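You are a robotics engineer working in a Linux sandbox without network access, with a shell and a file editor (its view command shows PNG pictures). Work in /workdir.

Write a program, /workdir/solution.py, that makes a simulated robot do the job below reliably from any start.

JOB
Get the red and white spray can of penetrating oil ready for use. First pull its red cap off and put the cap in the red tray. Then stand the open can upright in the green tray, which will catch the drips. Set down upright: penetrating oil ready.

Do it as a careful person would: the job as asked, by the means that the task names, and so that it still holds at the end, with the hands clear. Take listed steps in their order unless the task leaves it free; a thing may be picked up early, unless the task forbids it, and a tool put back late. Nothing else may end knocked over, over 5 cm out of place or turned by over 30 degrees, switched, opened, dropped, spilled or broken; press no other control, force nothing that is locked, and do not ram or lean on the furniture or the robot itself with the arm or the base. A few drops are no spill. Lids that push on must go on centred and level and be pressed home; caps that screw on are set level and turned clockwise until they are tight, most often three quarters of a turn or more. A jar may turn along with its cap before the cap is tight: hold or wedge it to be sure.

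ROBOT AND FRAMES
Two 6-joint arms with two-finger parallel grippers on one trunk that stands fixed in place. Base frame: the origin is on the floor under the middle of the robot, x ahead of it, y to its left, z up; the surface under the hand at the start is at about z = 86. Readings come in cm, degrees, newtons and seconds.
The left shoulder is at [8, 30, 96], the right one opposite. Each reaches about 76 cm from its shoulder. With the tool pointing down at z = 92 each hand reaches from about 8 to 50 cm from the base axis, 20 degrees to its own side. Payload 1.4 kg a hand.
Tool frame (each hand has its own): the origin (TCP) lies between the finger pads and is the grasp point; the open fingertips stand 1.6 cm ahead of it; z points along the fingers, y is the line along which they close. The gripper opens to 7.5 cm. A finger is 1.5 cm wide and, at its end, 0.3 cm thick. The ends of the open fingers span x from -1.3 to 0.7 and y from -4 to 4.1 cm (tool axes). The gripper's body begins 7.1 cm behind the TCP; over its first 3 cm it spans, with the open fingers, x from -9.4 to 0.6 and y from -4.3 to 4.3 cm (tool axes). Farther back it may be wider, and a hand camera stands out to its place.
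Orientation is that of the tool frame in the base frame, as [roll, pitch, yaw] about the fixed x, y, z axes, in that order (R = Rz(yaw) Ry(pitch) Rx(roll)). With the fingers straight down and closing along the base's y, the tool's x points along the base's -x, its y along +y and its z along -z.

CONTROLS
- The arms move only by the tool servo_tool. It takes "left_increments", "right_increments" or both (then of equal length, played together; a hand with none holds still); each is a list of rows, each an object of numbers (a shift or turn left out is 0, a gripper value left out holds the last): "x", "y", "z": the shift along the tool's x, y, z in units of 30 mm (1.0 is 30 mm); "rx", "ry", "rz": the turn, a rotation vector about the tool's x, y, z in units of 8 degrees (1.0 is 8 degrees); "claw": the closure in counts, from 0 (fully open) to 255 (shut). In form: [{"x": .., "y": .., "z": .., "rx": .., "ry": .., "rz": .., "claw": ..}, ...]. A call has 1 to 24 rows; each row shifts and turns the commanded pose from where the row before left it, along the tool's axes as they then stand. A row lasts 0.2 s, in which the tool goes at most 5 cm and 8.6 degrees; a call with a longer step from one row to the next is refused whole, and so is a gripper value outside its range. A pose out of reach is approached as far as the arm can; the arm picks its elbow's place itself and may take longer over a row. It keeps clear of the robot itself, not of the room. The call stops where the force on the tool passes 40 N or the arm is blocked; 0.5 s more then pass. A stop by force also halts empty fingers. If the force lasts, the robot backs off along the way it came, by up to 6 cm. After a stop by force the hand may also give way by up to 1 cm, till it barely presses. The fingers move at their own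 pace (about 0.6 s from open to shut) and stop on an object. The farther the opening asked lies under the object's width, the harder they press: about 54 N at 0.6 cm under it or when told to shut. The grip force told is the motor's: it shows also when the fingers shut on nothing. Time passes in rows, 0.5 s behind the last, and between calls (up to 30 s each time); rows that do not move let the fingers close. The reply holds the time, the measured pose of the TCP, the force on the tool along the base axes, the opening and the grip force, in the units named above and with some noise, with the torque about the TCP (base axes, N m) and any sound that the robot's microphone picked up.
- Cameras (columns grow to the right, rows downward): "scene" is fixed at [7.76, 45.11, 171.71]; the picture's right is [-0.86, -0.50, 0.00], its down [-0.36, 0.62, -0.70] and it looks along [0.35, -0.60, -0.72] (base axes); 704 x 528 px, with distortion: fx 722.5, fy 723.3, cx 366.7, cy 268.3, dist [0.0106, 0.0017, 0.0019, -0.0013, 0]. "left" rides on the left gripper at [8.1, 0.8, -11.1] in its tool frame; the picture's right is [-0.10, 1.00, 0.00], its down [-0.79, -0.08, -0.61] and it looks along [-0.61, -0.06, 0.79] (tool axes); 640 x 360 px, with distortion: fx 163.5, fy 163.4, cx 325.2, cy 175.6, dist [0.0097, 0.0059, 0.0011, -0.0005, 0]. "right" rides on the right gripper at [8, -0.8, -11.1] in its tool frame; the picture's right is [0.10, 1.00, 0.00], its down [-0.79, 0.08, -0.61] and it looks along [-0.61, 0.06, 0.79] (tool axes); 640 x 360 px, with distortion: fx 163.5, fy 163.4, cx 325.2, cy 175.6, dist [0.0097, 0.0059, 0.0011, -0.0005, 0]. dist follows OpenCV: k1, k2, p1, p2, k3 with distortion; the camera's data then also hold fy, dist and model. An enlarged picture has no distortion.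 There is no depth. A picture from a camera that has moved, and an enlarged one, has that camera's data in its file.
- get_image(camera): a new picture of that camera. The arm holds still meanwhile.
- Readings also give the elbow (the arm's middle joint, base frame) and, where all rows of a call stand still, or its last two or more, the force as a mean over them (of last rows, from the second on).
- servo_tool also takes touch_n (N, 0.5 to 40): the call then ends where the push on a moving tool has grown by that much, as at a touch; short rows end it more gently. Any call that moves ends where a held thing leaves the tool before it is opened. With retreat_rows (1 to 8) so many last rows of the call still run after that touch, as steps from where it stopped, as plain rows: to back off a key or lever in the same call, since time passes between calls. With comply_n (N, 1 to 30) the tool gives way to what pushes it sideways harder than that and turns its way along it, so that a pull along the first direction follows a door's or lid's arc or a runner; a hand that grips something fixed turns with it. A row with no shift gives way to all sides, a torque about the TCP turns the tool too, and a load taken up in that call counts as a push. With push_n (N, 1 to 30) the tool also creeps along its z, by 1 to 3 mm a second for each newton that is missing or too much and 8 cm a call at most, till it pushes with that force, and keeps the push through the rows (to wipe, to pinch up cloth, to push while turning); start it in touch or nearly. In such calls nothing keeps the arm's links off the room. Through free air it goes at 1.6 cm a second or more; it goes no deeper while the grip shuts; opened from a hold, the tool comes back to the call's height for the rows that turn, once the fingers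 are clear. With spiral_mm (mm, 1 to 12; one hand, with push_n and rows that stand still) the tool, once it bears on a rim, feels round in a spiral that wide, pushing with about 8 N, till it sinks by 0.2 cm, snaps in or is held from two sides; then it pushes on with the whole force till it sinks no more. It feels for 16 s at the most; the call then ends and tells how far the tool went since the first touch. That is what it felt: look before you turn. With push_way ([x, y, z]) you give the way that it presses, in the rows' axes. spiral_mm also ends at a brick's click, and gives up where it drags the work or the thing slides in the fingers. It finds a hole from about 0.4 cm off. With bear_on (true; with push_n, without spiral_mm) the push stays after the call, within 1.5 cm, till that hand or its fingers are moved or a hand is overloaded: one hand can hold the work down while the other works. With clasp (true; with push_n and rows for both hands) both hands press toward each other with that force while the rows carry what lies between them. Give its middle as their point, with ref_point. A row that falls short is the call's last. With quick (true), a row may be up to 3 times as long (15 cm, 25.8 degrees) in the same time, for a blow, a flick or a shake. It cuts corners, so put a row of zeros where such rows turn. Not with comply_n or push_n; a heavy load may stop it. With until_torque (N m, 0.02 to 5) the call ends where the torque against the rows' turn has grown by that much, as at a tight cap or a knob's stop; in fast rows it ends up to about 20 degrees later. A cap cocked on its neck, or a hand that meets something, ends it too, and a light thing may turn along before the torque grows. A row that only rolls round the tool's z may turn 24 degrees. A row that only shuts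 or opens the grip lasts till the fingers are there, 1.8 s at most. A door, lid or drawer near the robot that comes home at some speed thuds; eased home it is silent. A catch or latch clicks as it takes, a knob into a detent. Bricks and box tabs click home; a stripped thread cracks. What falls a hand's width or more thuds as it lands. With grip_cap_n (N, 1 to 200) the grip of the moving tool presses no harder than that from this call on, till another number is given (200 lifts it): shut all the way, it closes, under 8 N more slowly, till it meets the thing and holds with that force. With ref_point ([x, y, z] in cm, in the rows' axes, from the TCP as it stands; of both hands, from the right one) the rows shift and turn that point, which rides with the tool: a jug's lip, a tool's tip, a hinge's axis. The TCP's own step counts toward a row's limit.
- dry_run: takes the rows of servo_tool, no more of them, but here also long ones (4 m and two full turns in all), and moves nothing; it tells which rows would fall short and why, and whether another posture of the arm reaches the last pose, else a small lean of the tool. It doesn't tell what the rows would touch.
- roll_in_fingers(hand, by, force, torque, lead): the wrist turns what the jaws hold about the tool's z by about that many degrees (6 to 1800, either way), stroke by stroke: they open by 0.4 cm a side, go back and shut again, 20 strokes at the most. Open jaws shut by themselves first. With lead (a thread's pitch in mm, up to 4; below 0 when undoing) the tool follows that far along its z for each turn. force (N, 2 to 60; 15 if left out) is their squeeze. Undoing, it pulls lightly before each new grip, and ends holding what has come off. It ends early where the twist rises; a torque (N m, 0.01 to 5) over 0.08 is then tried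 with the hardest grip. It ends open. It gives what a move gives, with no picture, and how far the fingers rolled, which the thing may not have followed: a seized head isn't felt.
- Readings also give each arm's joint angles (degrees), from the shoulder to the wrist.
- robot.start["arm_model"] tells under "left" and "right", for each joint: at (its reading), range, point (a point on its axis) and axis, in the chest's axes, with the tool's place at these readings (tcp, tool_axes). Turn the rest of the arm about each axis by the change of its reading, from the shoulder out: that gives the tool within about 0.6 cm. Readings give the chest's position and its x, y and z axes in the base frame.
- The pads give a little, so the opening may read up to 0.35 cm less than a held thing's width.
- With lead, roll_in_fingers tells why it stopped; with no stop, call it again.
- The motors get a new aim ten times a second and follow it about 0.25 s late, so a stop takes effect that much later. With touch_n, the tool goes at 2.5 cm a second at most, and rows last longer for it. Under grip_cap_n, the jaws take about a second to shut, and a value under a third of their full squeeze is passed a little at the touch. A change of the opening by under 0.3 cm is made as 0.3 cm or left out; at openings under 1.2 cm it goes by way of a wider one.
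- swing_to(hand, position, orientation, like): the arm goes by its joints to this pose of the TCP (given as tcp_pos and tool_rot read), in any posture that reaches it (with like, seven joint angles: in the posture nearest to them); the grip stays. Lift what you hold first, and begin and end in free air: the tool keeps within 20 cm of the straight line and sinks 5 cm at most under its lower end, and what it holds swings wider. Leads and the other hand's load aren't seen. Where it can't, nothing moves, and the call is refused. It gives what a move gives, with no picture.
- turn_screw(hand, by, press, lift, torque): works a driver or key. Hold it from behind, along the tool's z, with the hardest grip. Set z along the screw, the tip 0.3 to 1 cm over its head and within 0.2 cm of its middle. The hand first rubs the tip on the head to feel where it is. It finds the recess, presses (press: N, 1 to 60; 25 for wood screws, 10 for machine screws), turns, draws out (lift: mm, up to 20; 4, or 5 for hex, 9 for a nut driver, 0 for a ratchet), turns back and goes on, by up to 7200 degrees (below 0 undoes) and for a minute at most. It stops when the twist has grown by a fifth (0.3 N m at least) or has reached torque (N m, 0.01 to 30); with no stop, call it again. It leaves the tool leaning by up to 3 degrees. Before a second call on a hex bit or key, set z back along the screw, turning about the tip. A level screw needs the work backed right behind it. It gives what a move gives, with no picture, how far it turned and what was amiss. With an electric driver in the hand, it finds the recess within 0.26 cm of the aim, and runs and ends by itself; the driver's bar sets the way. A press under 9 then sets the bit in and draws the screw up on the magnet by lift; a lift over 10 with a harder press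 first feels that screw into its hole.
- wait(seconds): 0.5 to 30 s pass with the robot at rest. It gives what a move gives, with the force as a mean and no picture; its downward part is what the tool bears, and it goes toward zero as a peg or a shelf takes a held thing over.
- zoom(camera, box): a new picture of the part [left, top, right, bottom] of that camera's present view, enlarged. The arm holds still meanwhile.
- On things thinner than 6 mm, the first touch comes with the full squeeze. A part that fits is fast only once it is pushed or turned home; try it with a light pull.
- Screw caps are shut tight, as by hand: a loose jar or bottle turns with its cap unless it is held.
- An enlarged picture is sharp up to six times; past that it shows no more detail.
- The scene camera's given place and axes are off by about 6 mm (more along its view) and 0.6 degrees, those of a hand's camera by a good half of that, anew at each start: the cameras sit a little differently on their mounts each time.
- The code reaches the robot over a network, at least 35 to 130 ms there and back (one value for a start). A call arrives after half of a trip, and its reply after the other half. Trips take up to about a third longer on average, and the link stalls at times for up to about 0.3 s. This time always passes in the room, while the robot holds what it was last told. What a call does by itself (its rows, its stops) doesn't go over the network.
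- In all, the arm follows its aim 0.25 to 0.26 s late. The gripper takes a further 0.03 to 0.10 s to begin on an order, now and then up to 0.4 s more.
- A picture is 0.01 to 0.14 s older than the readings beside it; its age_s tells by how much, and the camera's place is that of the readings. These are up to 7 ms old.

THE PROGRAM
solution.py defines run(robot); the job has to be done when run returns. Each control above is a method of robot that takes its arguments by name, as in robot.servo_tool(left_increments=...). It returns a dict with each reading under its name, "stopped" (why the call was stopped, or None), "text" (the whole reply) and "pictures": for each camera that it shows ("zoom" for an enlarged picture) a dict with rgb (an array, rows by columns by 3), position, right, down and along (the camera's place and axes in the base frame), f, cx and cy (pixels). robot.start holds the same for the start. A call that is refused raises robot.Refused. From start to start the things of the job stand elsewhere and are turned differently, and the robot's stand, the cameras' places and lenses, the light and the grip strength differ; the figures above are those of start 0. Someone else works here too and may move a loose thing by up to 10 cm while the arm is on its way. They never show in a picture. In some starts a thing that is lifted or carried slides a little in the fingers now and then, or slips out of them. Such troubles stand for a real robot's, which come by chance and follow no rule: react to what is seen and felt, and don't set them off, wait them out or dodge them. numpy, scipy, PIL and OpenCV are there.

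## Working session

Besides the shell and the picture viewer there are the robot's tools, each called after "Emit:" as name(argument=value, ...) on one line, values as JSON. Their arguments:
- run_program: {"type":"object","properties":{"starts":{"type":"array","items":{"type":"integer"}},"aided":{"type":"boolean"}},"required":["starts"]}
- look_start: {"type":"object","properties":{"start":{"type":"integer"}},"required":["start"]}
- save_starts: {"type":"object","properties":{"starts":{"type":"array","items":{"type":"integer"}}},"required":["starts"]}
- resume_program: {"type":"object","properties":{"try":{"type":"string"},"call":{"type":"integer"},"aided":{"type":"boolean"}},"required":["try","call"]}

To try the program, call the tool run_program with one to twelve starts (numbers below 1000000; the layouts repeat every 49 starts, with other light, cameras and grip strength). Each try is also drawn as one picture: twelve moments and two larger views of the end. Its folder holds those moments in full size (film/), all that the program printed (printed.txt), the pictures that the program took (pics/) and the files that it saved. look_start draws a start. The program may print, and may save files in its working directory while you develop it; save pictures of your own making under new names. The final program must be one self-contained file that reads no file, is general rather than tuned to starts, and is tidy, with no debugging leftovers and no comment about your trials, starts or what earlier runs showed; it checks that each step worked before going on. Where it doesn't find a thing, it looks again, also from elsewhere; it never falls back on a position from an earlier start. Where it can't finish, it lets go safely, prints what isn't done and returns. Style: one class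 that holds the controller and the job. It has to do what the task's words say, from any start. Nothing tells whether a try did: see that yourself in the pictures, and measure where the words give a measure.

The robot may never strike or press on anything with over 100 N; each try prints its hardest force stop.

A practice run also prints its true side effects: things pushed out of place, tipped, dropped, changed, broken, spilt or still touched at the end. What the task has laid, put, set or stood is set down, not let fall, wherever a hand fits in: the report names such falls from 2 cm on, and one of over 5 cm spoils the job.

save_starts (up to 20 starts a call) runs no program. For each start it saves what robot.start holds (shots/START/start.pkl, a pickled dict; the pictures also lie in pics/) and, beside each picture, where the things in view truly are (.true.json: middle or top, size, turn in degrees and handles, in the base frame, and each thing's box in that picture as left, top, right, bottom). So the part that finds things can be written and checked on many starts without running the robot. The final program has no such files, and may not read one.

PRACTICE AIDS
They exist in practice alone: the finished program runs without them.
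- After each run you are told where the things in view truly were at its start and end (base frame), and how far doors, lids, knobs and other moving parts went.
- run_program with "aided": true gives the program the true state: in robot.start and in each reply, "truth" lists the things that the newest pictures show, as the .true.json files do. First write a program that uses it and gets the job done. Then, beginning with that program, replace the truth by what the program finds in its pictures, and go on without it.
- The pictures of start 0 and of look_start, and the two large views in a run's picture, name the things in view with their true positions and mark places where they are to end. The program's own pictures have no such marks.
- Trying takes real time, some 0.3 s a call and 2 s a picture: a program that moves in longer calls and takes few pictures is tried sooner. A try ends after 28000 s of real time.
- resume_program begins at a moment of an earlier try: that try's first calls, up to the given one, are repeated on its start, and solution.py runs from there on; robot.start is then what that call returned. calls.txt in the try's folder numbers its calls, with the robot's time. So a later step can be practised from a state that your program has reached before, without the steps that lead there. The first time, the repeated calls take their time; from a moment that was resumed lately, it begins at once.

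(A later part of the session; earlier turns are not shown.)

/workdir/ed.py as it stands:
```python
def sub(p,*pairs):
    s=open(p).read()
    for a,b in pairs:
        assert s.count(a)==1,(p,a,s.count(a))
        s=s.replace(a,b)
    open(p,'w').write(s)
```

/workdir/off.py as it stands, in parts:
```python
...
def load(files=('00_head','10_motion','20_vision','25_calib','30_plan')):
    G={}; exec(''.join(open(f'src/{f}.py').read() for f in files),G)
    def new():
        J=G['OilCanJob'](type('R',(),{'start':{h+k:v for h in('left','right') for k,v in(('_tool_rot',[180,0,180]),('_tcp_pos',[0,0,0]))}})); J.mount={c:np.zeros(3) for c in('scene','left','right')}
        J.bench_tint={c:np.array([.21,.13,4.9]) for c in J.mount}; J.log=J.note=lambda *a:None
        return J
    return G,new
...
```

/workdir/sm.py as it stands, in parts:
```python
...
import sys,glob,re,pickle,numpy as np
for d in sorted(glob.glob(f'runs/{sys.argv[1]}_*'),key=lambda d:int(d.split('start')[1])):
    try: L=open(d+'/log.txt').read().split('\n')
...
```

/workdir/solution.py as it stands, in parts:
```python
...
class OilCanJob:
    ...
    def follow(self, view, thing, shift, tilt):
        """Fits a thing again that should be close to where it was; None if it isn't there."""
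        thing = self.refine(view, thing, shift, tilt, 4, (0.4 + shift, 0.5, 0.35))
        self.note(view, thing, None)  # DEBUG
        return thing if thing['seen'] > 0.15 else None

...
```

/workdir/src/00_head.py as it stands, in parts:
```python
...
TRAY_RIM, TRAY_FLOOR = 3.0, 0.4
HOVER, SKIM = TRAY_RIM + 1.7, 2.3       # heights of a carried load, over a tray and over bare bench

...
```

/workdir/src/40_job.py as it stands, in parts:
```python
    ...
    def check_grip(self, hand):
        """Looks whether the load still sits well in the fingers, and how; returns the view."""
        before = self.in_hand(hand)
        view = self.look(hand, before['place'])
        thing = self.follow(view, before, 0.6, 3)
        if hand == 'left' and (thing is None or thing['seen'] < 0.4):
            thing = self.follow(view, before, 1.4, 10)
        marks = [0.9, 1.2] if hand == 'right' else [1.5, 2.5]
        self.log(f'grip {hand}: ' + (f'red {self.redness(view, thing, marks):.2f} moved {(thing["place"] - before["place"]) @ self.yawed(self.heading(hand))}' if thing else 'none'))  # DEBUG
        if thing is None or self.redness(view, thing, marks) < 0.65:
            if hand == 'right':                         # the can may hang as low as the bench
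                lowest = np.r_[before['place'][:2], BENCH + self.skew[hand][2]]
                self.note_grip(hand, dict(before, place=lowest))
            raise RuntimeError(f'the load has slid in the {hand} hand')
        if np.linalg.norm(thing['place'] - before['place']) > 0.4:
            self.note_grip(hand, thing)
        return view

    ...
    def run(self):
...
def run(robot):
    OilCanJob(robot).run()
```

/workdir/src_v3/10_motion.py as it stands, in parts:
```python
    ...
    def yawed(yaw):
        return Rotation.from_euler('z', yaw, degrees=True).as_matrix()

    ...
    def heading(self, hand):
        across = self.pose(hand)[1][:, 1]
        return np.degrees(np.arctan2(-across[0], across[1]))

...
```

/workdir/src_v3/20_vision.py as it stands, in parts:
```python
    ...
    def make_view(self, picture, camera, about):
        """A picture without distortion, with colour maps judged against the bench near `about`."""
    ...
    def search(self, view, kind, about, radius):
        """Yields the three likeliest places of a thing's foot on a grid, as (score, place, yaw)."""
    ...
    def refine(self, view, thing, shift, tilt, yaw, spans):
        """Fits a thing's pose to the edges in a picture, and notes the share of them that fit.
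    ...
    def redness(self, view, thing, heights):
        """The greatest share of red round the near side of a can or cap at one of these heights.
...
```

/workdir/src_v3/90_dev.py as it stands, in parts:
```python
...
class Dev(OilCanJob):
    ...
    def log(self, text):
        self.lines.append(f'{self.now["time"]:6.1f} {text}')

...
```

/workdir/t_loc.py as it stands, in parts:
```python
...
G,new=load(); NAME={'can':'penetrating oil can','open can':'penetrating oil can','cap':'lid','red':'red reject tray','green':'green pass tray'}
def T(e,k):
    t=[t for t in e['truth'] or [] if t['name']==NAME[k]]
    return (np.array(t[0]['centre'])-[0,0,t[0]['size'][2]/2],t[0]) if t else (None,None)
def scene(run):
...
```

```bash
cd /workdir && cat > carry.py <<'E'
# carry.py RUNGLOB : true heights in the open can's carry, and the green tray's true place
import sys,glob,pickle,re,numpy as np
for d in sorted(glob.glob('runs/'+sys.argv[1])):
    L=pickle.load(open(d+'/log.pkl','rb'));T=open(d+'/log.txt').read()
    t0=float(re.search(r'([\d.]+) put right',T)[1]);out=[];g0=None
    for e in L:
        tr={t['name']:t for t in e['truth'] or []}
        g=tr.get('green pass tray');c=tr.get('penetrating oil can')
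        if g and g0 is None:g0=np.array(g['centre'])
        if e['read']['time']>t0 and c: out.append(f"{e['cam'][0]}{c['centre'][2]-94.1:.1f}/{c.get('tilt',0)}"+(f"[g{np.linalg.norm(g['centre']-g0):.1f}]" if g and np.linalg.norm(g['centre']-g0)>.15 else ''))
    print(d[5:],re.findall(r'carry (.*)',T)[-1:],' '.join(out))
E
python carry.py '036*'; n=$(grep -n "put right" runs/036_start32/log.txt | head -1 | cut -d: -f1); tail -n +$n runs/036_start32/log.txt | grep -E " c[0-9]+ |set down" | cut -c1-135 | head -22
```

```text
036_start11525 ['0.9 low 0.00 clutter 0.00'] r1.6/10 r2.2/8 r2.1/10 r4.5/6 r4.8/5 r4.2/6 s4.2/6 r4.9/5 s4.9/5 s0.4/0[g0.4]
036_start32 ['1.2 low 0.00 clutter 0.00'] r0.7/1 r1.9/2 r3.9/8 r4.0/8 r4.2/7 s4.2/7 r4.3/8 s4.3/8 s0.4/0[g1.8]
036_start41 ['1.2 low 0.00 clutter 0.00'] r1.3/9 r1.8/8 r2.2/6 r4.7/1 r4.8/1 r5.2/0 s5.2/0 r4.4/1 s4.4/1 s0.4/0[g0.4]
  93.8 c75 r [43.42  2.87 96.56] h82 p14 r-0 e[-0.02 -0.09 -1.51] L[-0.13  0.03  1.2 ] F[ 1. -1. -3.] gap 6.52 g50  
  95.0 c76 r [43.18  2.79 96.67] h82 p15 r0 e[-0.26 -0.17 -1.4 ] L[0.12 0.2  2.59] F[-0. -0. -5.] gap 6.52 g50  
  96.1 c77 r [43.36  2.82 97.37] h82 p15 r-0 e[-0.08 -0.14 -0.7 ] L[0.2  0.33 3.29] F[ 2. -0. -5.] gap 6.52 g49  
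  97.5 c79 r [45.28  0.47 98.59] h78 p14 r-2 e[0.07 0.38 0.52] L[ 0.14 -0.05  2.76] F[ 4.  2. -3.] gap 6.52 g50  
  98.8 c81 r [ 45.33  -0.74 100.56] h77 p7 r-1 e[0.3  0.03 0.11] L[-0.17 -0.08  2.65] F[ 4.  3. -3.] gap 6.52 g50  
 100.6 c83 r [ 48.1   -6.32 100.56] h70 p7 r-1 e[-0.35  0.16  0.11] L[ 0.18 -0.24  2.54] F[ 5.  1. -3.] gap 6.52 g50  
 102.5 c85 r [ 51.43 -12.18 100.75] h60 p8 r-2 e[-0.45 -0.01  0.3 ] L[ 0.63 -0.24  2.24] F[-2. -0. -2.] gap 6.52 g50  
 104.0 c88 r [ 51.71 -13.54 100.83] h59 p7 r-2 e[ 0.57 -0.13  0.38] L[ 0.06 -0.11  1.86] F[ 1.  2. -1.] gap 6.52 g50  
 105.7 c91 r [ 50.97 -13.52  99.7 ] h60 p7 r-2 e[-0.16 -0.13  0.07] L[0.22 0.02 1.79] F[0. 0. 1.] gap 6.52 g49  
 107.0 c92 r [ 51.07 -13.4   98.52] h60 p7 r-1 e[-0.06 -0.01  0.02] L[0.28 0.03 1.77] F[-1.  0. -2.] gap 6.52 g49  
 108.4 c93 r [ 51.22 -13.34  97.47] h60 p8 r-1 e[0.09 0.05 0.15] L[ 0.18 -0.03  1.62] F[-0. -0. -1.] gap 6.5 g48  
 109.7 c94 r [ 51.29 -13.28  97.43] h60 p6 r-3 e[0.16 0.11 1.16] L[ 0.02 -0.14  0.46] F[ 1. -0.  2.] gap 6.5 g48  
 111.1 c95 r [ 51.29 -13.27  97.39] h60 p6 r-3 e[0.16 0.12 1.16] L[-0.14 -0.26 -0.7 ] F[-2.  0.  3.] gap 6.5 g48  
 112.5 c96 r [ 51.26 -13.18  97.32] h61 p6 r-3 e[0.13 0.21 1.13] L[-0.28 -0.47 -1.83] F[-4. -1.  5.] gap 6.5 g48  
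 113.8 c97 r [ 51.37 -13.18  97.24] h61 p6 r-3 e[0.24 0.21 1.12] L[-0.52 -0.68 -2.95] F[-5. -1.  6.] gap 6.5 g48  
 115.4 c98 r [ 51.32 -13.05  97.44] h61 p6 r-3 L[ 0.05 -0.13 -0.2 ] F[-1. -0.  0.] gap 6.5 g48  
 115.4 set down error [0.53 0.44 1.32]
 116.7 c99 r [ 51.37 -13.08  97.43] h60 p6 r-3 F[-0. -2.  1.] gap 7.49 g0  
 118.1 c100 r [ 51.02 -13.35  98.6 ] h60 p7 r-2 e[-0.1   0.17 -1.03] F[-0.  0.  0.] gap 7.49 g0  
 119.2 c101 r [ 51.12 -13.43  99.59] h61 p6 r-3 e[-0.    0.09 -0.04] F[-2.  1. -3.] gap 7.49 g0  
 121.0 c102 r [ 50.11 -16.1  101.08] h60 p5 r-4 e[0.47 0.03 0.45] F[ 4.  1. -0.] gap 7.49 g0  
 122.8 c103 r [ 46.1  -21.78 103.55] h61 p24 r1 e[-0.34  0.   -0.38] F[-1.  1. -2.] gap 7.49 g0  
```

```bash
cd /workdir && grep -E "right open can|grip right|scene open can|scene green|plan |set down|carry" runs/036_start32/log.txt | sed 's/score None//' | cut -c1-140 | tail -32; grep -E "right can" runs/036_start32/log.txt | tail -1 | cut -c1-140
```

```text
  15.3   #2 scene green [ 51.58 -14.16  86.  ] up [-0. -0.] seen 1.00 score 0.97 err [-1.22 -1.96 -0.  ]
  20.1   #3 scene green [ 51.58 -14.17  86.  ] up [-0. -0.] seen 1.00 score 0.99 err [-1.22 -1.97 -0.  ]
  30.8   #10 scene green [ 51.59 -14.16  86.  ] up [-0. -0.] seen 1.00 score 0.99 err [-1.21 -1.96 -0.  ]
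  30.8 plan 9.0 8.3 pick 81.0 score 0.8 spot [42.56 -0.22 86.  ] stay 1.0 right 81.0 left -89.0 left pitch 35.0
  68.0   #18 scene green [ 51.58 -14.15  86.  ] up [-0. -0.] seen 1.00 score 0.99 err [-1.22 -1.95 -0.  ]
  68.0   #18 scene open can [42.76  0.22 86.02] up [-0. -0.] seen 0.64 score 0.93 err [-1.24 -1.68  0.02] tilt 1
  81.7 set down error [ 0.57 -0.11  0.29]
  92.4   #22 scene green [ 51.58 -14.15  86.  ] up [-0. -0.] seen 1.00 score 0.99 err [-1.22 -1.95 -0.  ]
  92.4   #22 scene open can [42.81  0.24 86.01] up [-0. -0.] seen 0.65 score 0.94 err [-1.29 -1.66  0.01] tilt 1
  92.4 carry 16.9 low 0.20 clutter 0.00
  96.1   #23 right open can [43.43  2.26 89.15] up [1.2 5.3] seen 0.25  err [-0.67  0.06  2.45] tilt 1
  96.1 grip right: red 0.71 moved [-0.09 -0.15  0.05]
  97.5   #24 right open can [45.57  0.04 90.35] up [-0.3  4.5] seen 0.21  err [-0.33 -0.06  2.45] tilt 2
  97.5 grip right: red 0.71 moved [-0.08 -0.14  0.03]
  98.8   #25 right open can [45.79 -0.15 92.45] up [-1.1 -1.8] seen 0.16  err [-0.31  0.65  2.55] tilt 8
  98.8 grip right: red 0.72 moved [ 0.   -0.17  0.14]
 100.6   #26 right open can [48.66 -5.74 92.4 ] up [-1.4 -1.3] seen 0.17  err [-0.24  0.56  2.4 ] tilt 8
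 100.6 grip right: red 0.73 moved [ 0.1  -0.16  0.09]
 102.5   #27 right open can [ 52.1  -11.84  92.49] up [-2.  -0.4] seen 0.19  err [-0.1   0.36  2.29] tilt 7
 102.5 grip right: red 0.73 moved [ 0.05 -0.17 -0.  ]
 102.5   #28 scene green [ 51.59 -14.17  86.  ] up [-0. -0.] seen 0.77 score 0.64 err [-1.21 -1.97 -0.  ]
 102.5   #28 scene open can [ 51.94 -13.    91.  ] up [-0.  0.] seen 0.63 score 1.0 err [-0.26 -0.8   0.8 ] tilt 7
 102.5 carry 1.2 low 0.00 clutter 0.00
 104.0   #29 right open can [ 52.39 -13.13  92.6 ] up [-2.2 -0.9] seen 0.19  err [-0.11  0.37  2.3 ] tilt 8
 104.0 grip right: red 0.72 moved [ 0.06 -0.15  0.03]
 104.0   #30 scene green [ 51.59 -14.18  86.  ] up [ 0. -0.] seen 0.79 score 0.7 err [-1.21 -1.98  0.  ]
 104.0   #30 scene open can [ 52.25 -14.33  91.09] up [-0.  0.] seen 0.65 score 1.0 err [-0.25 -0.83  0.79] tilt 8
 115.4 set down error [0.53 0.44 1.32]
 126.1   #31 scene open can [ 52.93 -12.78  86.  ] up [-0. -0.] seen 0.84 score 1.0 err [-1.17 -1.98 -0.4 ]
 126.1   #31 scene green [ 52.78 -12.75  86.  ] up [-0. -0.] seen 0.78 score 0.49 err [-1.22 -1.95  0.  ]
  28.7   #9 right can [43.07  1.97 87.49] up [-1.3 -1.3] seen 0.25 score None err [-0.73  0.47  1.49]
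```

```bash
cd /workdir && grep -h -o "grip right: red [0-9.]*" runs/0{2,3}*/log.txt | awk '{printf "%.2f\n", int($4*20)/20}' | sort | uniq -c | tr '\n' ';'; echo; cat off.py | head -20; cat > t_grip.py <<'E'
from t_loc import *
from scipy.spatial.transform import Rotation as Ro
def f(run):
    L=pickle.load(open(run+'/log.pkl','rb')); out=[]
    for i,e in enumerate(L):
        R=e['read']
        if e['cam']!='right' or R['right_finger_gap']>7 or not e['fits']: continue
        J=new(); J.now=R; J.mount['right']=e['mount']; v=J.make_view(e['pic'],'right',e['about'])
        k,fit=e['fits'][0]; a=dict(fit,kind=k); r0=J.redness(v,a,[.9,1.2])
        if r0>.95 and i%4: continue
        b=J.refine(v,a,1.4,10,4,(1.8,.5,.35)); r1=J.redness(v,b,[.9,1.2])
        p,t=T(e,'can'); h=J.yawed(J.heading('right'))
        out.append((round(r0,2),f"{run[5:]}:{i} red {r0:.2f}->{r1:.2f} seen {a['seen']:.2f}->{b['seen']:.2f} d{((b['place']-a['place'])@h).round(1)} turn {np.degrees((b['turn'][:,2]-a['turn'][:,2])@h)[:2].round(0)} tilt {t.get('tilt',0) if t else ''}"))
    return out
if __name__=='__main__':
    res=sorted(sum(Pool(2).map(f,sorted(glob.glob('runs/02[0127]*')+glob.glob('runs/03[06]*'))),[]))
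    mid=[x for x in res if .3<x[0]<.86]
    for x in mid[:26]:print(x[1])
    print(len(mid),len(res))
    for x in res[-60::12]:print(x[1])
E
python t_grip.py
```

```text
      1 0.30;      1 0.60;      8 0.70;      2 0.85;     37 0.90;     99 0.95;    268 1.00;
import numpy as np,cv2,pickle,json
from scipy.spatial.transform import Rotation as Rot
np.set_printoptions(precision=2,suppress=True,linewidth=200)
def load(files=('00_head','10_motion','20_vision','25_calib','30_plan')):
    G={}; exec(''.join(open(f'src/{f}.py').read() for f in files),G)
    def new():
        J=G['OilCanJob'](type('R',(),{'start':{h+k:v for h in('left','right') for k,v in(('_tool_rot',[180,0,180]),('_tcp_pos',[0,0,0]))}})); J.mount={c:np.zeros(3) for c in('scene','left','right')}
        J.bench_tint={c:np.array([.21,.13,4.9]) for c in J.mount}; J.log=J.note=lambda *a:None
        return J
    return G,new
def draw(J,view,items,scale=1,crop=None):
    im=(255*(view['rgb'][...,::-1]/255.)**.8).astype('u1'); im=cv2.resize(im,None,fx=scale,fy=scale,interpolation=cv2.INTER_CUBIC); U=[]
    for kind,f in items:
        if f is None: continue
        pts,found,n,clear=J.edge_points(view,kind,f['place'],f['turn'],.4)
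        uv=J.project(view,f['place']+pts@f['turn'].T)[0]; U.append(uv)
        for a,b,c in zip(uv,found,clear):
            cv2.circle(im,tuple(((a+.5)*scale-.5).round().astype(int)),1,(0,255,255),-1)
            if c>.3: cv2.circle(im,tuple(((b+.5)*scale-.5).round().astype(int)),1,(255,0,0),-1)
    if crop and U:
027_start109:11 red 0.42->0.45 seen 0.09->0.12 d[ 0.1 -0.  -0. ] turn [ 1. -0.] tilt 
027_start107:29 red 0.64->0.99 seen 0.20->0.61 d[-0.1  0.1 -0.7] turn [ 1. -0.] tilt 
036_start32:23 red 0.71->1.00 seen 0.25->0.55 d[ 0.8 -0.2 -0.8] turn [-7.  2.] tilt 1
036_start32:24 red 0.71->1.00 seen 0.21->0.53 d[ 0.8 -0.2 -0.8] turn [-8.  2.] tilt 2
036_start32:25 red 0.72->1.00 seen 0.16->0.48 d[ 0.7 -0.2 -0.8] turn [-7.  2.] tilt 8
036_start32:29 red 0.72->0.95 seen 0.19->0.38 d[ 0.3 -0.1 -0.7] turn [-3.  0.] tilt 8
036_start32:26 red 0.73->0.76 seen 0.17->0.20 d[ 0.2 -0.  -0.2] turn [-2.  0.] tilt 8
036_start32:27 red 0.73->0.73 seen 0.19->0.19 d[ 0.1 -0.  -0.2] turn [-1.  0.] tilt 7
8 103
030_start41:48 red 0.97->0.97 seen 0.57->0.60 d[-0. -0. -0.] turn [1. 0.] tilt 1
022_start39:28 red 0.99->0.99 seen 0.58->0.58 d[-0.  0.  0.] turn [-0. -0.] tilt 
021_start1:36 red 1.00->1.00 seen 0.62->0.62 d[-0.  0.  0.] turn [-0. -0.] tilt 4
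021_start7:16 red 1.00->1.00 seen 0.53->0.53 d[-0. -0.  0.] turn [-0.  0.] tilt 2
027_start101:24 red 1.00->1.00 seen 0.50->0.52 d[-0. -0.  0.] turn [-0.  0.] tilt 
```

```bash
cd /workdir && python - <<'E'
from ed import sub
sub('src/40_job.py',("""        if hand == 'left' and (thing is None or thing['seen'] < 0.4):
            thing = self.follow(view, before, 1.4, 10)
""","""        if thing is None or thing['seen'] < 0.4:
            shifted = self.follow(view, before, 1.4, 10)
            if hand == 'left' or shifted and shifted['seen'] > 0.35:
                thing = shifted
"""))
sub('src/00_head.py',("# heights of a carried load, over a tray and over bare bench","# carrying heights, over a tray and over bare bench"))
E
./build.sh final && awk 'length>100' solution.py; grep -c "self.log" solution.py; cp solution.py solution_final_037.py
cat > chk.py <<'E'
# chk.py RUN : printed lines
import sys,glob
for d in sorted(glob.glob(f'runs/{sys.argv[1]}_*')): print(d[5:],open(d+'/printed.txt').read().strip().replace('\n',' | ')[:200])
E
```

```text
1082 solution.py
0
```

Emit:
run_program(starts=[13250,13594,13939,14283,14627,14971,15315,15659])

```text
start 13250: the program ran to its end; ended at 139 s after 121 calls; force stops 0; side effects: none; picture: runs/037_start13250/film.png
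truly, at the start (base frame, cm): penetrating oil can middle [57.2, -5.5, 94.1], turned -121.0 degrees; reject tray top [55.1, 12.9, 86.4], turned -136.0 degrees; good tray top [60.9, -18.4, 86.4], turned -8.0 degrees; red reject tray middle [55.1, 12.9, 87.5], turned -136.0 degrees; green pass tray middle [60.9, -18.4, 87.5], turned -8.0 degrees; pliers middle [70.3, -38.2, 86.8], turned -80.0 degrees; lid middle [57.2, -5.5, 101.3], turned -121.0 degrees; hex key middle [71.0, -15.0, 86.2], turned -82.0 degrees; yellow clip tray middle [75.0, 42.0, 87.5], turned -90.0 degrees; spanner middle [77.0, -19.0, 86.4], turned -94.0 degrees; insulating tape middle [72.0, -51.0, 86.9], turned -90.0 degrees; scorched ring middle [71.0, 6.0, 86.3], turned -90.0 degrees; socket screw middle [68.5, -2.1, 86.5], turned -102.0 degrees; steel setting disc middle [80.0, -40.0, 86.5], turned -90.0 degrees; socket screw middle [73.7, -4.6, 86.5], turned -66.0 degrees; scorched ring middle [76.0, 4.8, 86.3], turned -90.0 degrees
truly, at the end (base frame, cm): penetrating oil can middle [61.9, -17.6, 94.5], turned -110.0 degrees; reject tray top [55.8, 12.4, 86.4], turned -137.0 degrees; lid middle [56.5, 12.4, 88.7], turned -71.0 degrees; red reject tray middle [55.8, 12.4, 87.5], turned -137.0 degrees; green pass tray middle [61.4, -18.1, 87.5], turned -7.0 degrees
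truly, parts that move: hand valve lever turns from -20 (shut) to 20 (open) degrees: -20 at the start, -20 to -20 on the way, -20 at the end
Penetrating oil ready.

start 13594: the program ran to its end; ended at 141 s after 122 calls; force stops 0; side effects: none; picture: runs/037_start13594/film.png
truly, at the start (base frame, cm): penetrating oil can middle [60.8, -5.2, 94.1], turned 144.0 degrees; reject tray top [66.4, 20.6, 86.4], turned 171.0 degrees; good tray top [44.6, -6.8, 86.4], turned -3.0 degrees; green pass tray middle [44.6, -6.8, 87.5], turned -3.0 degrees; red reject tray middle [66.4, 20.6, 87.5], turned 171.0 degrees; pliers middle [70.3, -33.2, 86.8], turned -80.0 degrees; lid middle [60.8, -5.2, 101.3], turned 144.0 degrees; insulating tape middle [72.0, -46.0, 86.9], turned -90.0 degrees; hex key middle [71.0, -10.0, 86.2], turned -82.0 degrees; scorched ring middle [71.0, 11.0, 86.3], turned -90.0 degrees; yellow clip tray middle [75.0, 47.0, 87.5], turned -90.0 degrees; socket screw middle [68.5, 2.9, 86.5], turned -102.0 degrees; spanner middle [77.0, -14.0, 86.4], turned -94.0 degrees; steel setting disc middle [80.0, -35.0, 86.5], turned -90.0 degrees; scorched ring middle [76.0, 9.8, 86.3], turned -90.0 degrees
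truly, at the end (base frame, cm): penetrating oil can middle [45.3, -6.9, 94.5], turned 148.0 degrees; reject tray top [66.7, 20.5, 86.4], turned 172.0 degrees; good tray top [44.8, -6.6, 86.4], turned -4.0 degrees; green pass tray middle [44.8, -6.6, 87.5], turned -4.0 degrees
truly, parts that move: clip feeder switch turns from -22 (shut) to 22 (open) degrees: -22 at the start, -22 to -22 on the way, -22 at the end
Penetrating oil ready.

start 13939: the program ran to its end; ended at 164 s after 140 calls; force stops 0; side effects: none; picture: runs/037_start13939/film.png
truly, at the start (base frame, cm): penetrating oil can middle [47.7, -3.9, 94.1], turned 72.0 degrees; reject tray top [50.1, 14.7, 86.4], turned 161.0 degrees; good tray top [41.4, -17.3, 86.4], turned -106.0 degrees; green pass tray middle [41.4, -17.3, 87.5], turned -106.0 degrees; red reject tray middle [50.1, 14.7, 87.5], turned 161.0 degrees; pliers middle [65.3, -28.2, 86.8], turned -80.0 degrees; insulating tape middle [67.0, -41.0, 86.9], turned -90.0 degrees; scorched ring middle [66.0, 16.0, 86.3], turned -90.0 degrees; lid middle [47.7, -3.9, 101.3], turned 72.0 degrees; socket screw middle [63.5, 7.9, 86.5], turned -102.0 degrees; hex key middle [66.0, -5.0, 86.2], turned -82.0 degrees; scorched ring middle [71.0, 14.8, 86.3], turned -90.0 degrees; steel setting disc middle [75.0, -30.0, 86.5], turned -90.0 degrees; yellow clip tray middle [70.0, 52.0, 87.5], turned -90.0 degrees; spanner middle [72.0, -9.0, 86.4], turned -94.0 degrees; socket screw middle [68.7, 5.4, 86.5], turned -66.0 degrees
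truly, at the end (base frame, cm): penetrating oil can middle [42.3, -17.3, 94.5], turned 114.0 degrees; reject tray top [50.3, 14.5, 86.4], turned 161.0 degrees; good tray top [41.7, -17.1, 86.4], turned -105.0 degrees; green pass tray middle [41.7, -17.1, 87.5], turned -105.0 degrees; lid middle [50.4, 14.3, 88.7], turned 171.0 degrees; red reject tray middle [50.3, 14.5, 87.5], turned 161.0 degrees; pliers middle [65.3, -28.2, 86.8], turned -80.0 degrees
truly, parts that move: parts scale tare button slides from 0 (shut) to 2 (open) mm: -0 at the start, -0 to -0 on the way, -0 at the end
Setback: the load has slid in the right hand.
Penetrating oil ready.

start 14283: the program ran to its end; ended at 134 s after 118 calls; force stops 0; side effects: none; picture: runs/037_start14283/film.png
truly, at the start (base frame, cm): penetrating oil can middle [48.8, -0.7, 94.1], turned 33.0 degrees; reject tray top [48.5, 17.7, 86.4], turned -78.0 degrees; good tray top [53.6, -26.7, 86.4], turned -175.0 degrees; green pass tray middle [53.6, -26.7, 87.5], turned -175.0 degrees; red reject tray middle [48.5, 17.7, 87.5], turned -78.0 degrees; pliers middle [70.3, -38.2, 86.8], turned -80.0 degrees; spring clip middle [71.5, 39.6, 86.6], turned -85.0 degrees; hex key middle [71.0, -15.0, 86.2], turned -82.0 degrees; lid middle [48.8, -0.7, 101.3], turned 33.0 degrees; spring clip middle [71.4, 44.5, 86.6], turned 91.0 degrees; spring clip middle [73.2, 39.8, 86.6], turned 88.0 degrees; spring clip middle [73.2, 44.5, 86.6], turned -89.0 degrees; spring clip middle [75.0, 40.0, 86.6], turned -92.0 degrees; yellow clip tray middle [75.0, 42.0, 87.5], turned -90.0 degrees; insulating tape middle [72.0, -51.0, 86.9], turned -90.0 degrees; spring clip middle [76.8, 39.8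, 86.6], turned -87.0 degrees
truly, at the end (base frame, cm): penetrating oil can middle [53.3, -25.6, 94.5], turned 2.0 degrees; reject tray top [48.7, 17.5, 86.4], turned -78.0 degrees; lid middle [48.6, 17.3, 88.7], turned 69.0 degrees; red reject tray middle [48.7, 17.5, 87.5], turned -78.0 degrees; green pass tray middle [53.9, -26.5, 87.5], turned -175.0 degrees
truly, parts that move: throttle knob turns from -90 (shut) to 90 (open) degrees: 90 at the start, 90 to 90 on the way, 90 at the end
Penetrating oil ready.

start 14627: the program ran to its end; ended at 135 s after 119 calls; force stops 0; side effects: none; picture: runs/037_start14627/film.png
truly, at the start (base frame, cm): penetrating oil can middle [52.4, -6.4, 94.1], turned -124.0 degrees; reject tray top [54.3, 26.0, 86.4], turned -3.0 degrees; good tray top [55.2, -25.8, 86.4], turned 104.0 degrees; red reject tray middle [54.3, 26.0, 87.5], turned -3.0 degrees; green pass tray middle [55.2, -25.8, 87.5], turned 104.0 degrees; lid middle [52.4, -6.4, 101.3], turned -124.0 degrees; pliers middle [70.3, -38.2, 86.8], turned -80.0 degrees; spring clip middle [71.5, 39.6, 86.6], turned -85.0 degrees; hex key middle [71.0, -15.0, 86.2], turned -82.0 degrees; spring clip middle [71.4, 44.5, 86.6], turned 91.0 degrees; spring clip middle [73.2, 39.8, 86.6], turned 88.0 degrees; spring clip middle [73.2, 44.5, 86.6], turned -89.0 degrees; spring clip middle [75.0, 40.0, 86.6], turned -92.0 degrees; yellow clip tray middle [75.0, 42.0, 87.5], turned -90.0 degrees; spring clip middle [75.0, 44.7, 86.6], turned -85.0 degrees; spring clip middle [76.8, 39.8, 86.6], turned -87.0 degrees
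truly, at the end (base frame, cm): penetrating oil can middle [55.9, -25.9, 94.5], turned -134.0 degrees; reject tray top [54.7, 25.7, 86.4], turned -2.0 degrees; lid middle [54.9, 26.2, 88.7], turned -62.0 degrees; red reject tray middle [54.7, 25.7, 87.5], turned -2.0 degrees; green pass tray middle [55.4, -25.7, 87.5], turned 103.0 degrees
truly, parts that move: throttle knob turns from -90 (shut) to 90 (open) degrees: 90 at the start, 90 to 90 on the way, 90 at the end; gauge plunger slides from 0 (shut) to 40 (open) mm: -0 at the start, -0 to -0 on the way, -0 at the end
Penetrating oil ready.

start 14971: the program ran to its end; ended at 139 s after 124 calls; force stops 0; side effects: none; picture: runs/037_start14971/film.png
truly, at the start (base frame, cm): penetrating oil can middle [43.2, -9.6, 94.1], turned 102.0 degrees; reject tray top [44.8, 4.9, 86.4], turned -41.0 degrees; good tray top [42.9, -29.2, 86.4], turned -81.0 degrees; green pass tray middle [42.9, -29.2, 87.5], turned -81.0 degrees; red reject tray middle [44.8, 4.9, 87.5], turned -41.0 degrees; lid middle [43.2, -9.6, 101.3], turned 102.0 degrees; yellow clip tray middle [65.0, 42.0, 87.5], turned -90.0 degrees; pliers middle [60.3, -38.2, 86.8], turned -80.0 degrees; scorched ring middle [61.0, 6.0, 86.3], turned -90.0 degrees; hex key middle [61.0, -15.0, 86.2], turned -82.0 degrees; scorched ring middle [66.0, 4.8, 86.3], turned -90.0 degrees; socket screw middle [58.5, -2.1, 86.5], turned -102.0 degrees; blue ring tray middle [65.0, 57.0, 87.7], turned -90.0 degrees; spanner middle [67.0, -19.0, 86.4], turned -94.0 degrees; insulating tape middle [62.0, -51.0, 86.9], turned -90.0 degrees; seal ring middle [67.3, 56.9, 86.7], turned -80.0 degrees
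truly, at the end (base frame, cm): penetrating oil can middle [43.6, -29.0, 94.5], turned 133.0 degrees; reject tray top [44.9, 4.8, 86.4], turned -41.0 degrees; good tray top [43.3, -29.1, 86.4], turned -81.0 degrees; green pass tray middle [43.3, -29.1, 87.5], turned -81.0 degrees; lid middle [45.0, 4.4, 88.7], turned -175.0 degrees; red reject tray middle [44.9, 4.8, 87.5], turned -41.0 degrees; pliers middle [60.3, -38.2, 86.8], turned -80.0 degrees; hex key middle [61.0, -15.0, 86.2], turned -82.0 degrees; yellow clip tray middle [65.0, 42.0, 87.5], turned -90.0 degrees; insulating tape middle [62.0, -51.0, 86.9], turned -90.0 degrees
Penetrating oil ready.

start 15315: the program ran to its end; ended at 133 s after 113 calls; force stops 0; side effects: none; picture: runs/037_start15315/film.png
truly, at the start (base frame, cm): penetrating oil can middle [47.7, 2.5, 94.1], turned 64.0 degrees; reject tray top [51.7, 15.1, 86.4], turned -10.0 degrees; good tray top [43.3, -16.6, 86.4], turned -92.0 degrees; green pass tray middle [43.3, -16.6, 87.5], turned -92.0 degrees; red reject tray middle [51.7, 15.1, 87.5], turned -10.0 degrees; pliers middle [65.3, -28.2, 86.8], turned -80.0 degrees; scorched ring middle [66.0, 16.0, 86.3], turned -90.0 degrees; lid middle [47.7, 2.5, 101.3], turned 64.0 degrees; socket screw middle [63.5, 7.9, 86.5], turned -102.0 degrees; spring clip middle [66.5, 49.6, 86.6], turned -85.0 degrees; spring clip middle [68.2, 49.8, 86.6], turned 88.0 degrees; scorched ring middle [71.0, 14.8, 86.3], turned -90.0 degrees; hex key middle [66.0, -5.0, 86.2], turned -82.0 degrees; steel setting disc middle [75.0, -30.0, 86.5], turned -90.0 degrees; spring clip middle [66.4, 54.5, 86.6], turned 91.0 degrees; spring clip middle [70.0, 50.0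, 86.6], turned -92.0 degrees
truly, at the end (base frame, cm): penetrating oil can middle [43.2, -17.0, 94.5], turned 79.0 degrees; reject tray top [51.8, 14.9, 86.4], turned -10.0 degrees; good tray top [43.7, -16.3, 86.4], turned -92.0 degrees; green pass tray middle [43.7, -16.3, 87.5], turned -92.0 degrees; lid middle [52.2, 14.5, 88.7], turned 129.0 degrees; red reject tray middle [51.8, 14.9, 87.5], turned -10.0 degrees; pliers middle [65.3, -28.2, 86.8], turned -80.0 degrees
truly, parts that move: parts scale tare button slides from 0 (shut) to 2 (open) mm: -0 at the start, -0 to -0 on the way, -0 at the end
Penetrating oil ready.

start 15659: the program ran to its end; ended at 151 s after 123 calls; force stops 0; side effects: none; picture: runs/037_start15659/film.png
truly, at the start (base frame, cm): penetrating oil can middle [58.7, 1.1, 94.1], turned 154.0 degrees; reject tray top [46.1, 21.9, 86.4], turned -57.0 degrees; good tray top [49.5, -22.0, 86.4], turned 45.0 degrees; green pass tray middle [49.5, -22.0, 87.5], turned 45.0 degrees; red reject tray middle [46.1, 21.9, 87.5], turned -57.0 degrees; pliers middle [70.3, -38.2, 86.8], turned -80.0 degrees; hex key middle [71.0, -15.0, 86.2], turned -82.0 degrees; insulating tape middle [72.0, -51.0, 86.9], turned -90.0 degrees; spanner middle [77.0, -19.0, 86.4], turned -94.0 degrees; lid middle [58.7, 1.1, 101.3], turned 154.0 degrees; socket screw middle [68.5, -2.1, 86.5], turned -102.0 degrees; steel setting disc middle [80.0, -40.0, 86.5], turned -90.0 degrees; socket screw middle [73.7, -4.6, 86.5], turned -66.0 degrees
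truly, at the end (base frame, cm): penetrating oil can middle [50.7, -21.4, 94.5], turned 160.0 degrees; reject tray top [46.0, 21.2, 86.4], turned -57.0 degrees; good tray top [50.2, -21.8, 86.4], turned 45.0 degrees; lid middle [46.0, 20.4, 88.7], turned -141.0 degrees; red reject tray middle [46.0, 21.2, 87.5], turned -57.0 degrees; green pass tray middle [50.2, -21.8, 87.5], turned 45.0 degrees
Penetrating oil ready.
```

```bash
cd /workdir && python - <<'E'
from PIL import Image
import glob
Image.open(sorted(glob.glob('runs/037_start13594/pics/*scene.png'))[-1]).resize((528,396)).save('v/e13594.png')
E
```

```text
(no output)
```

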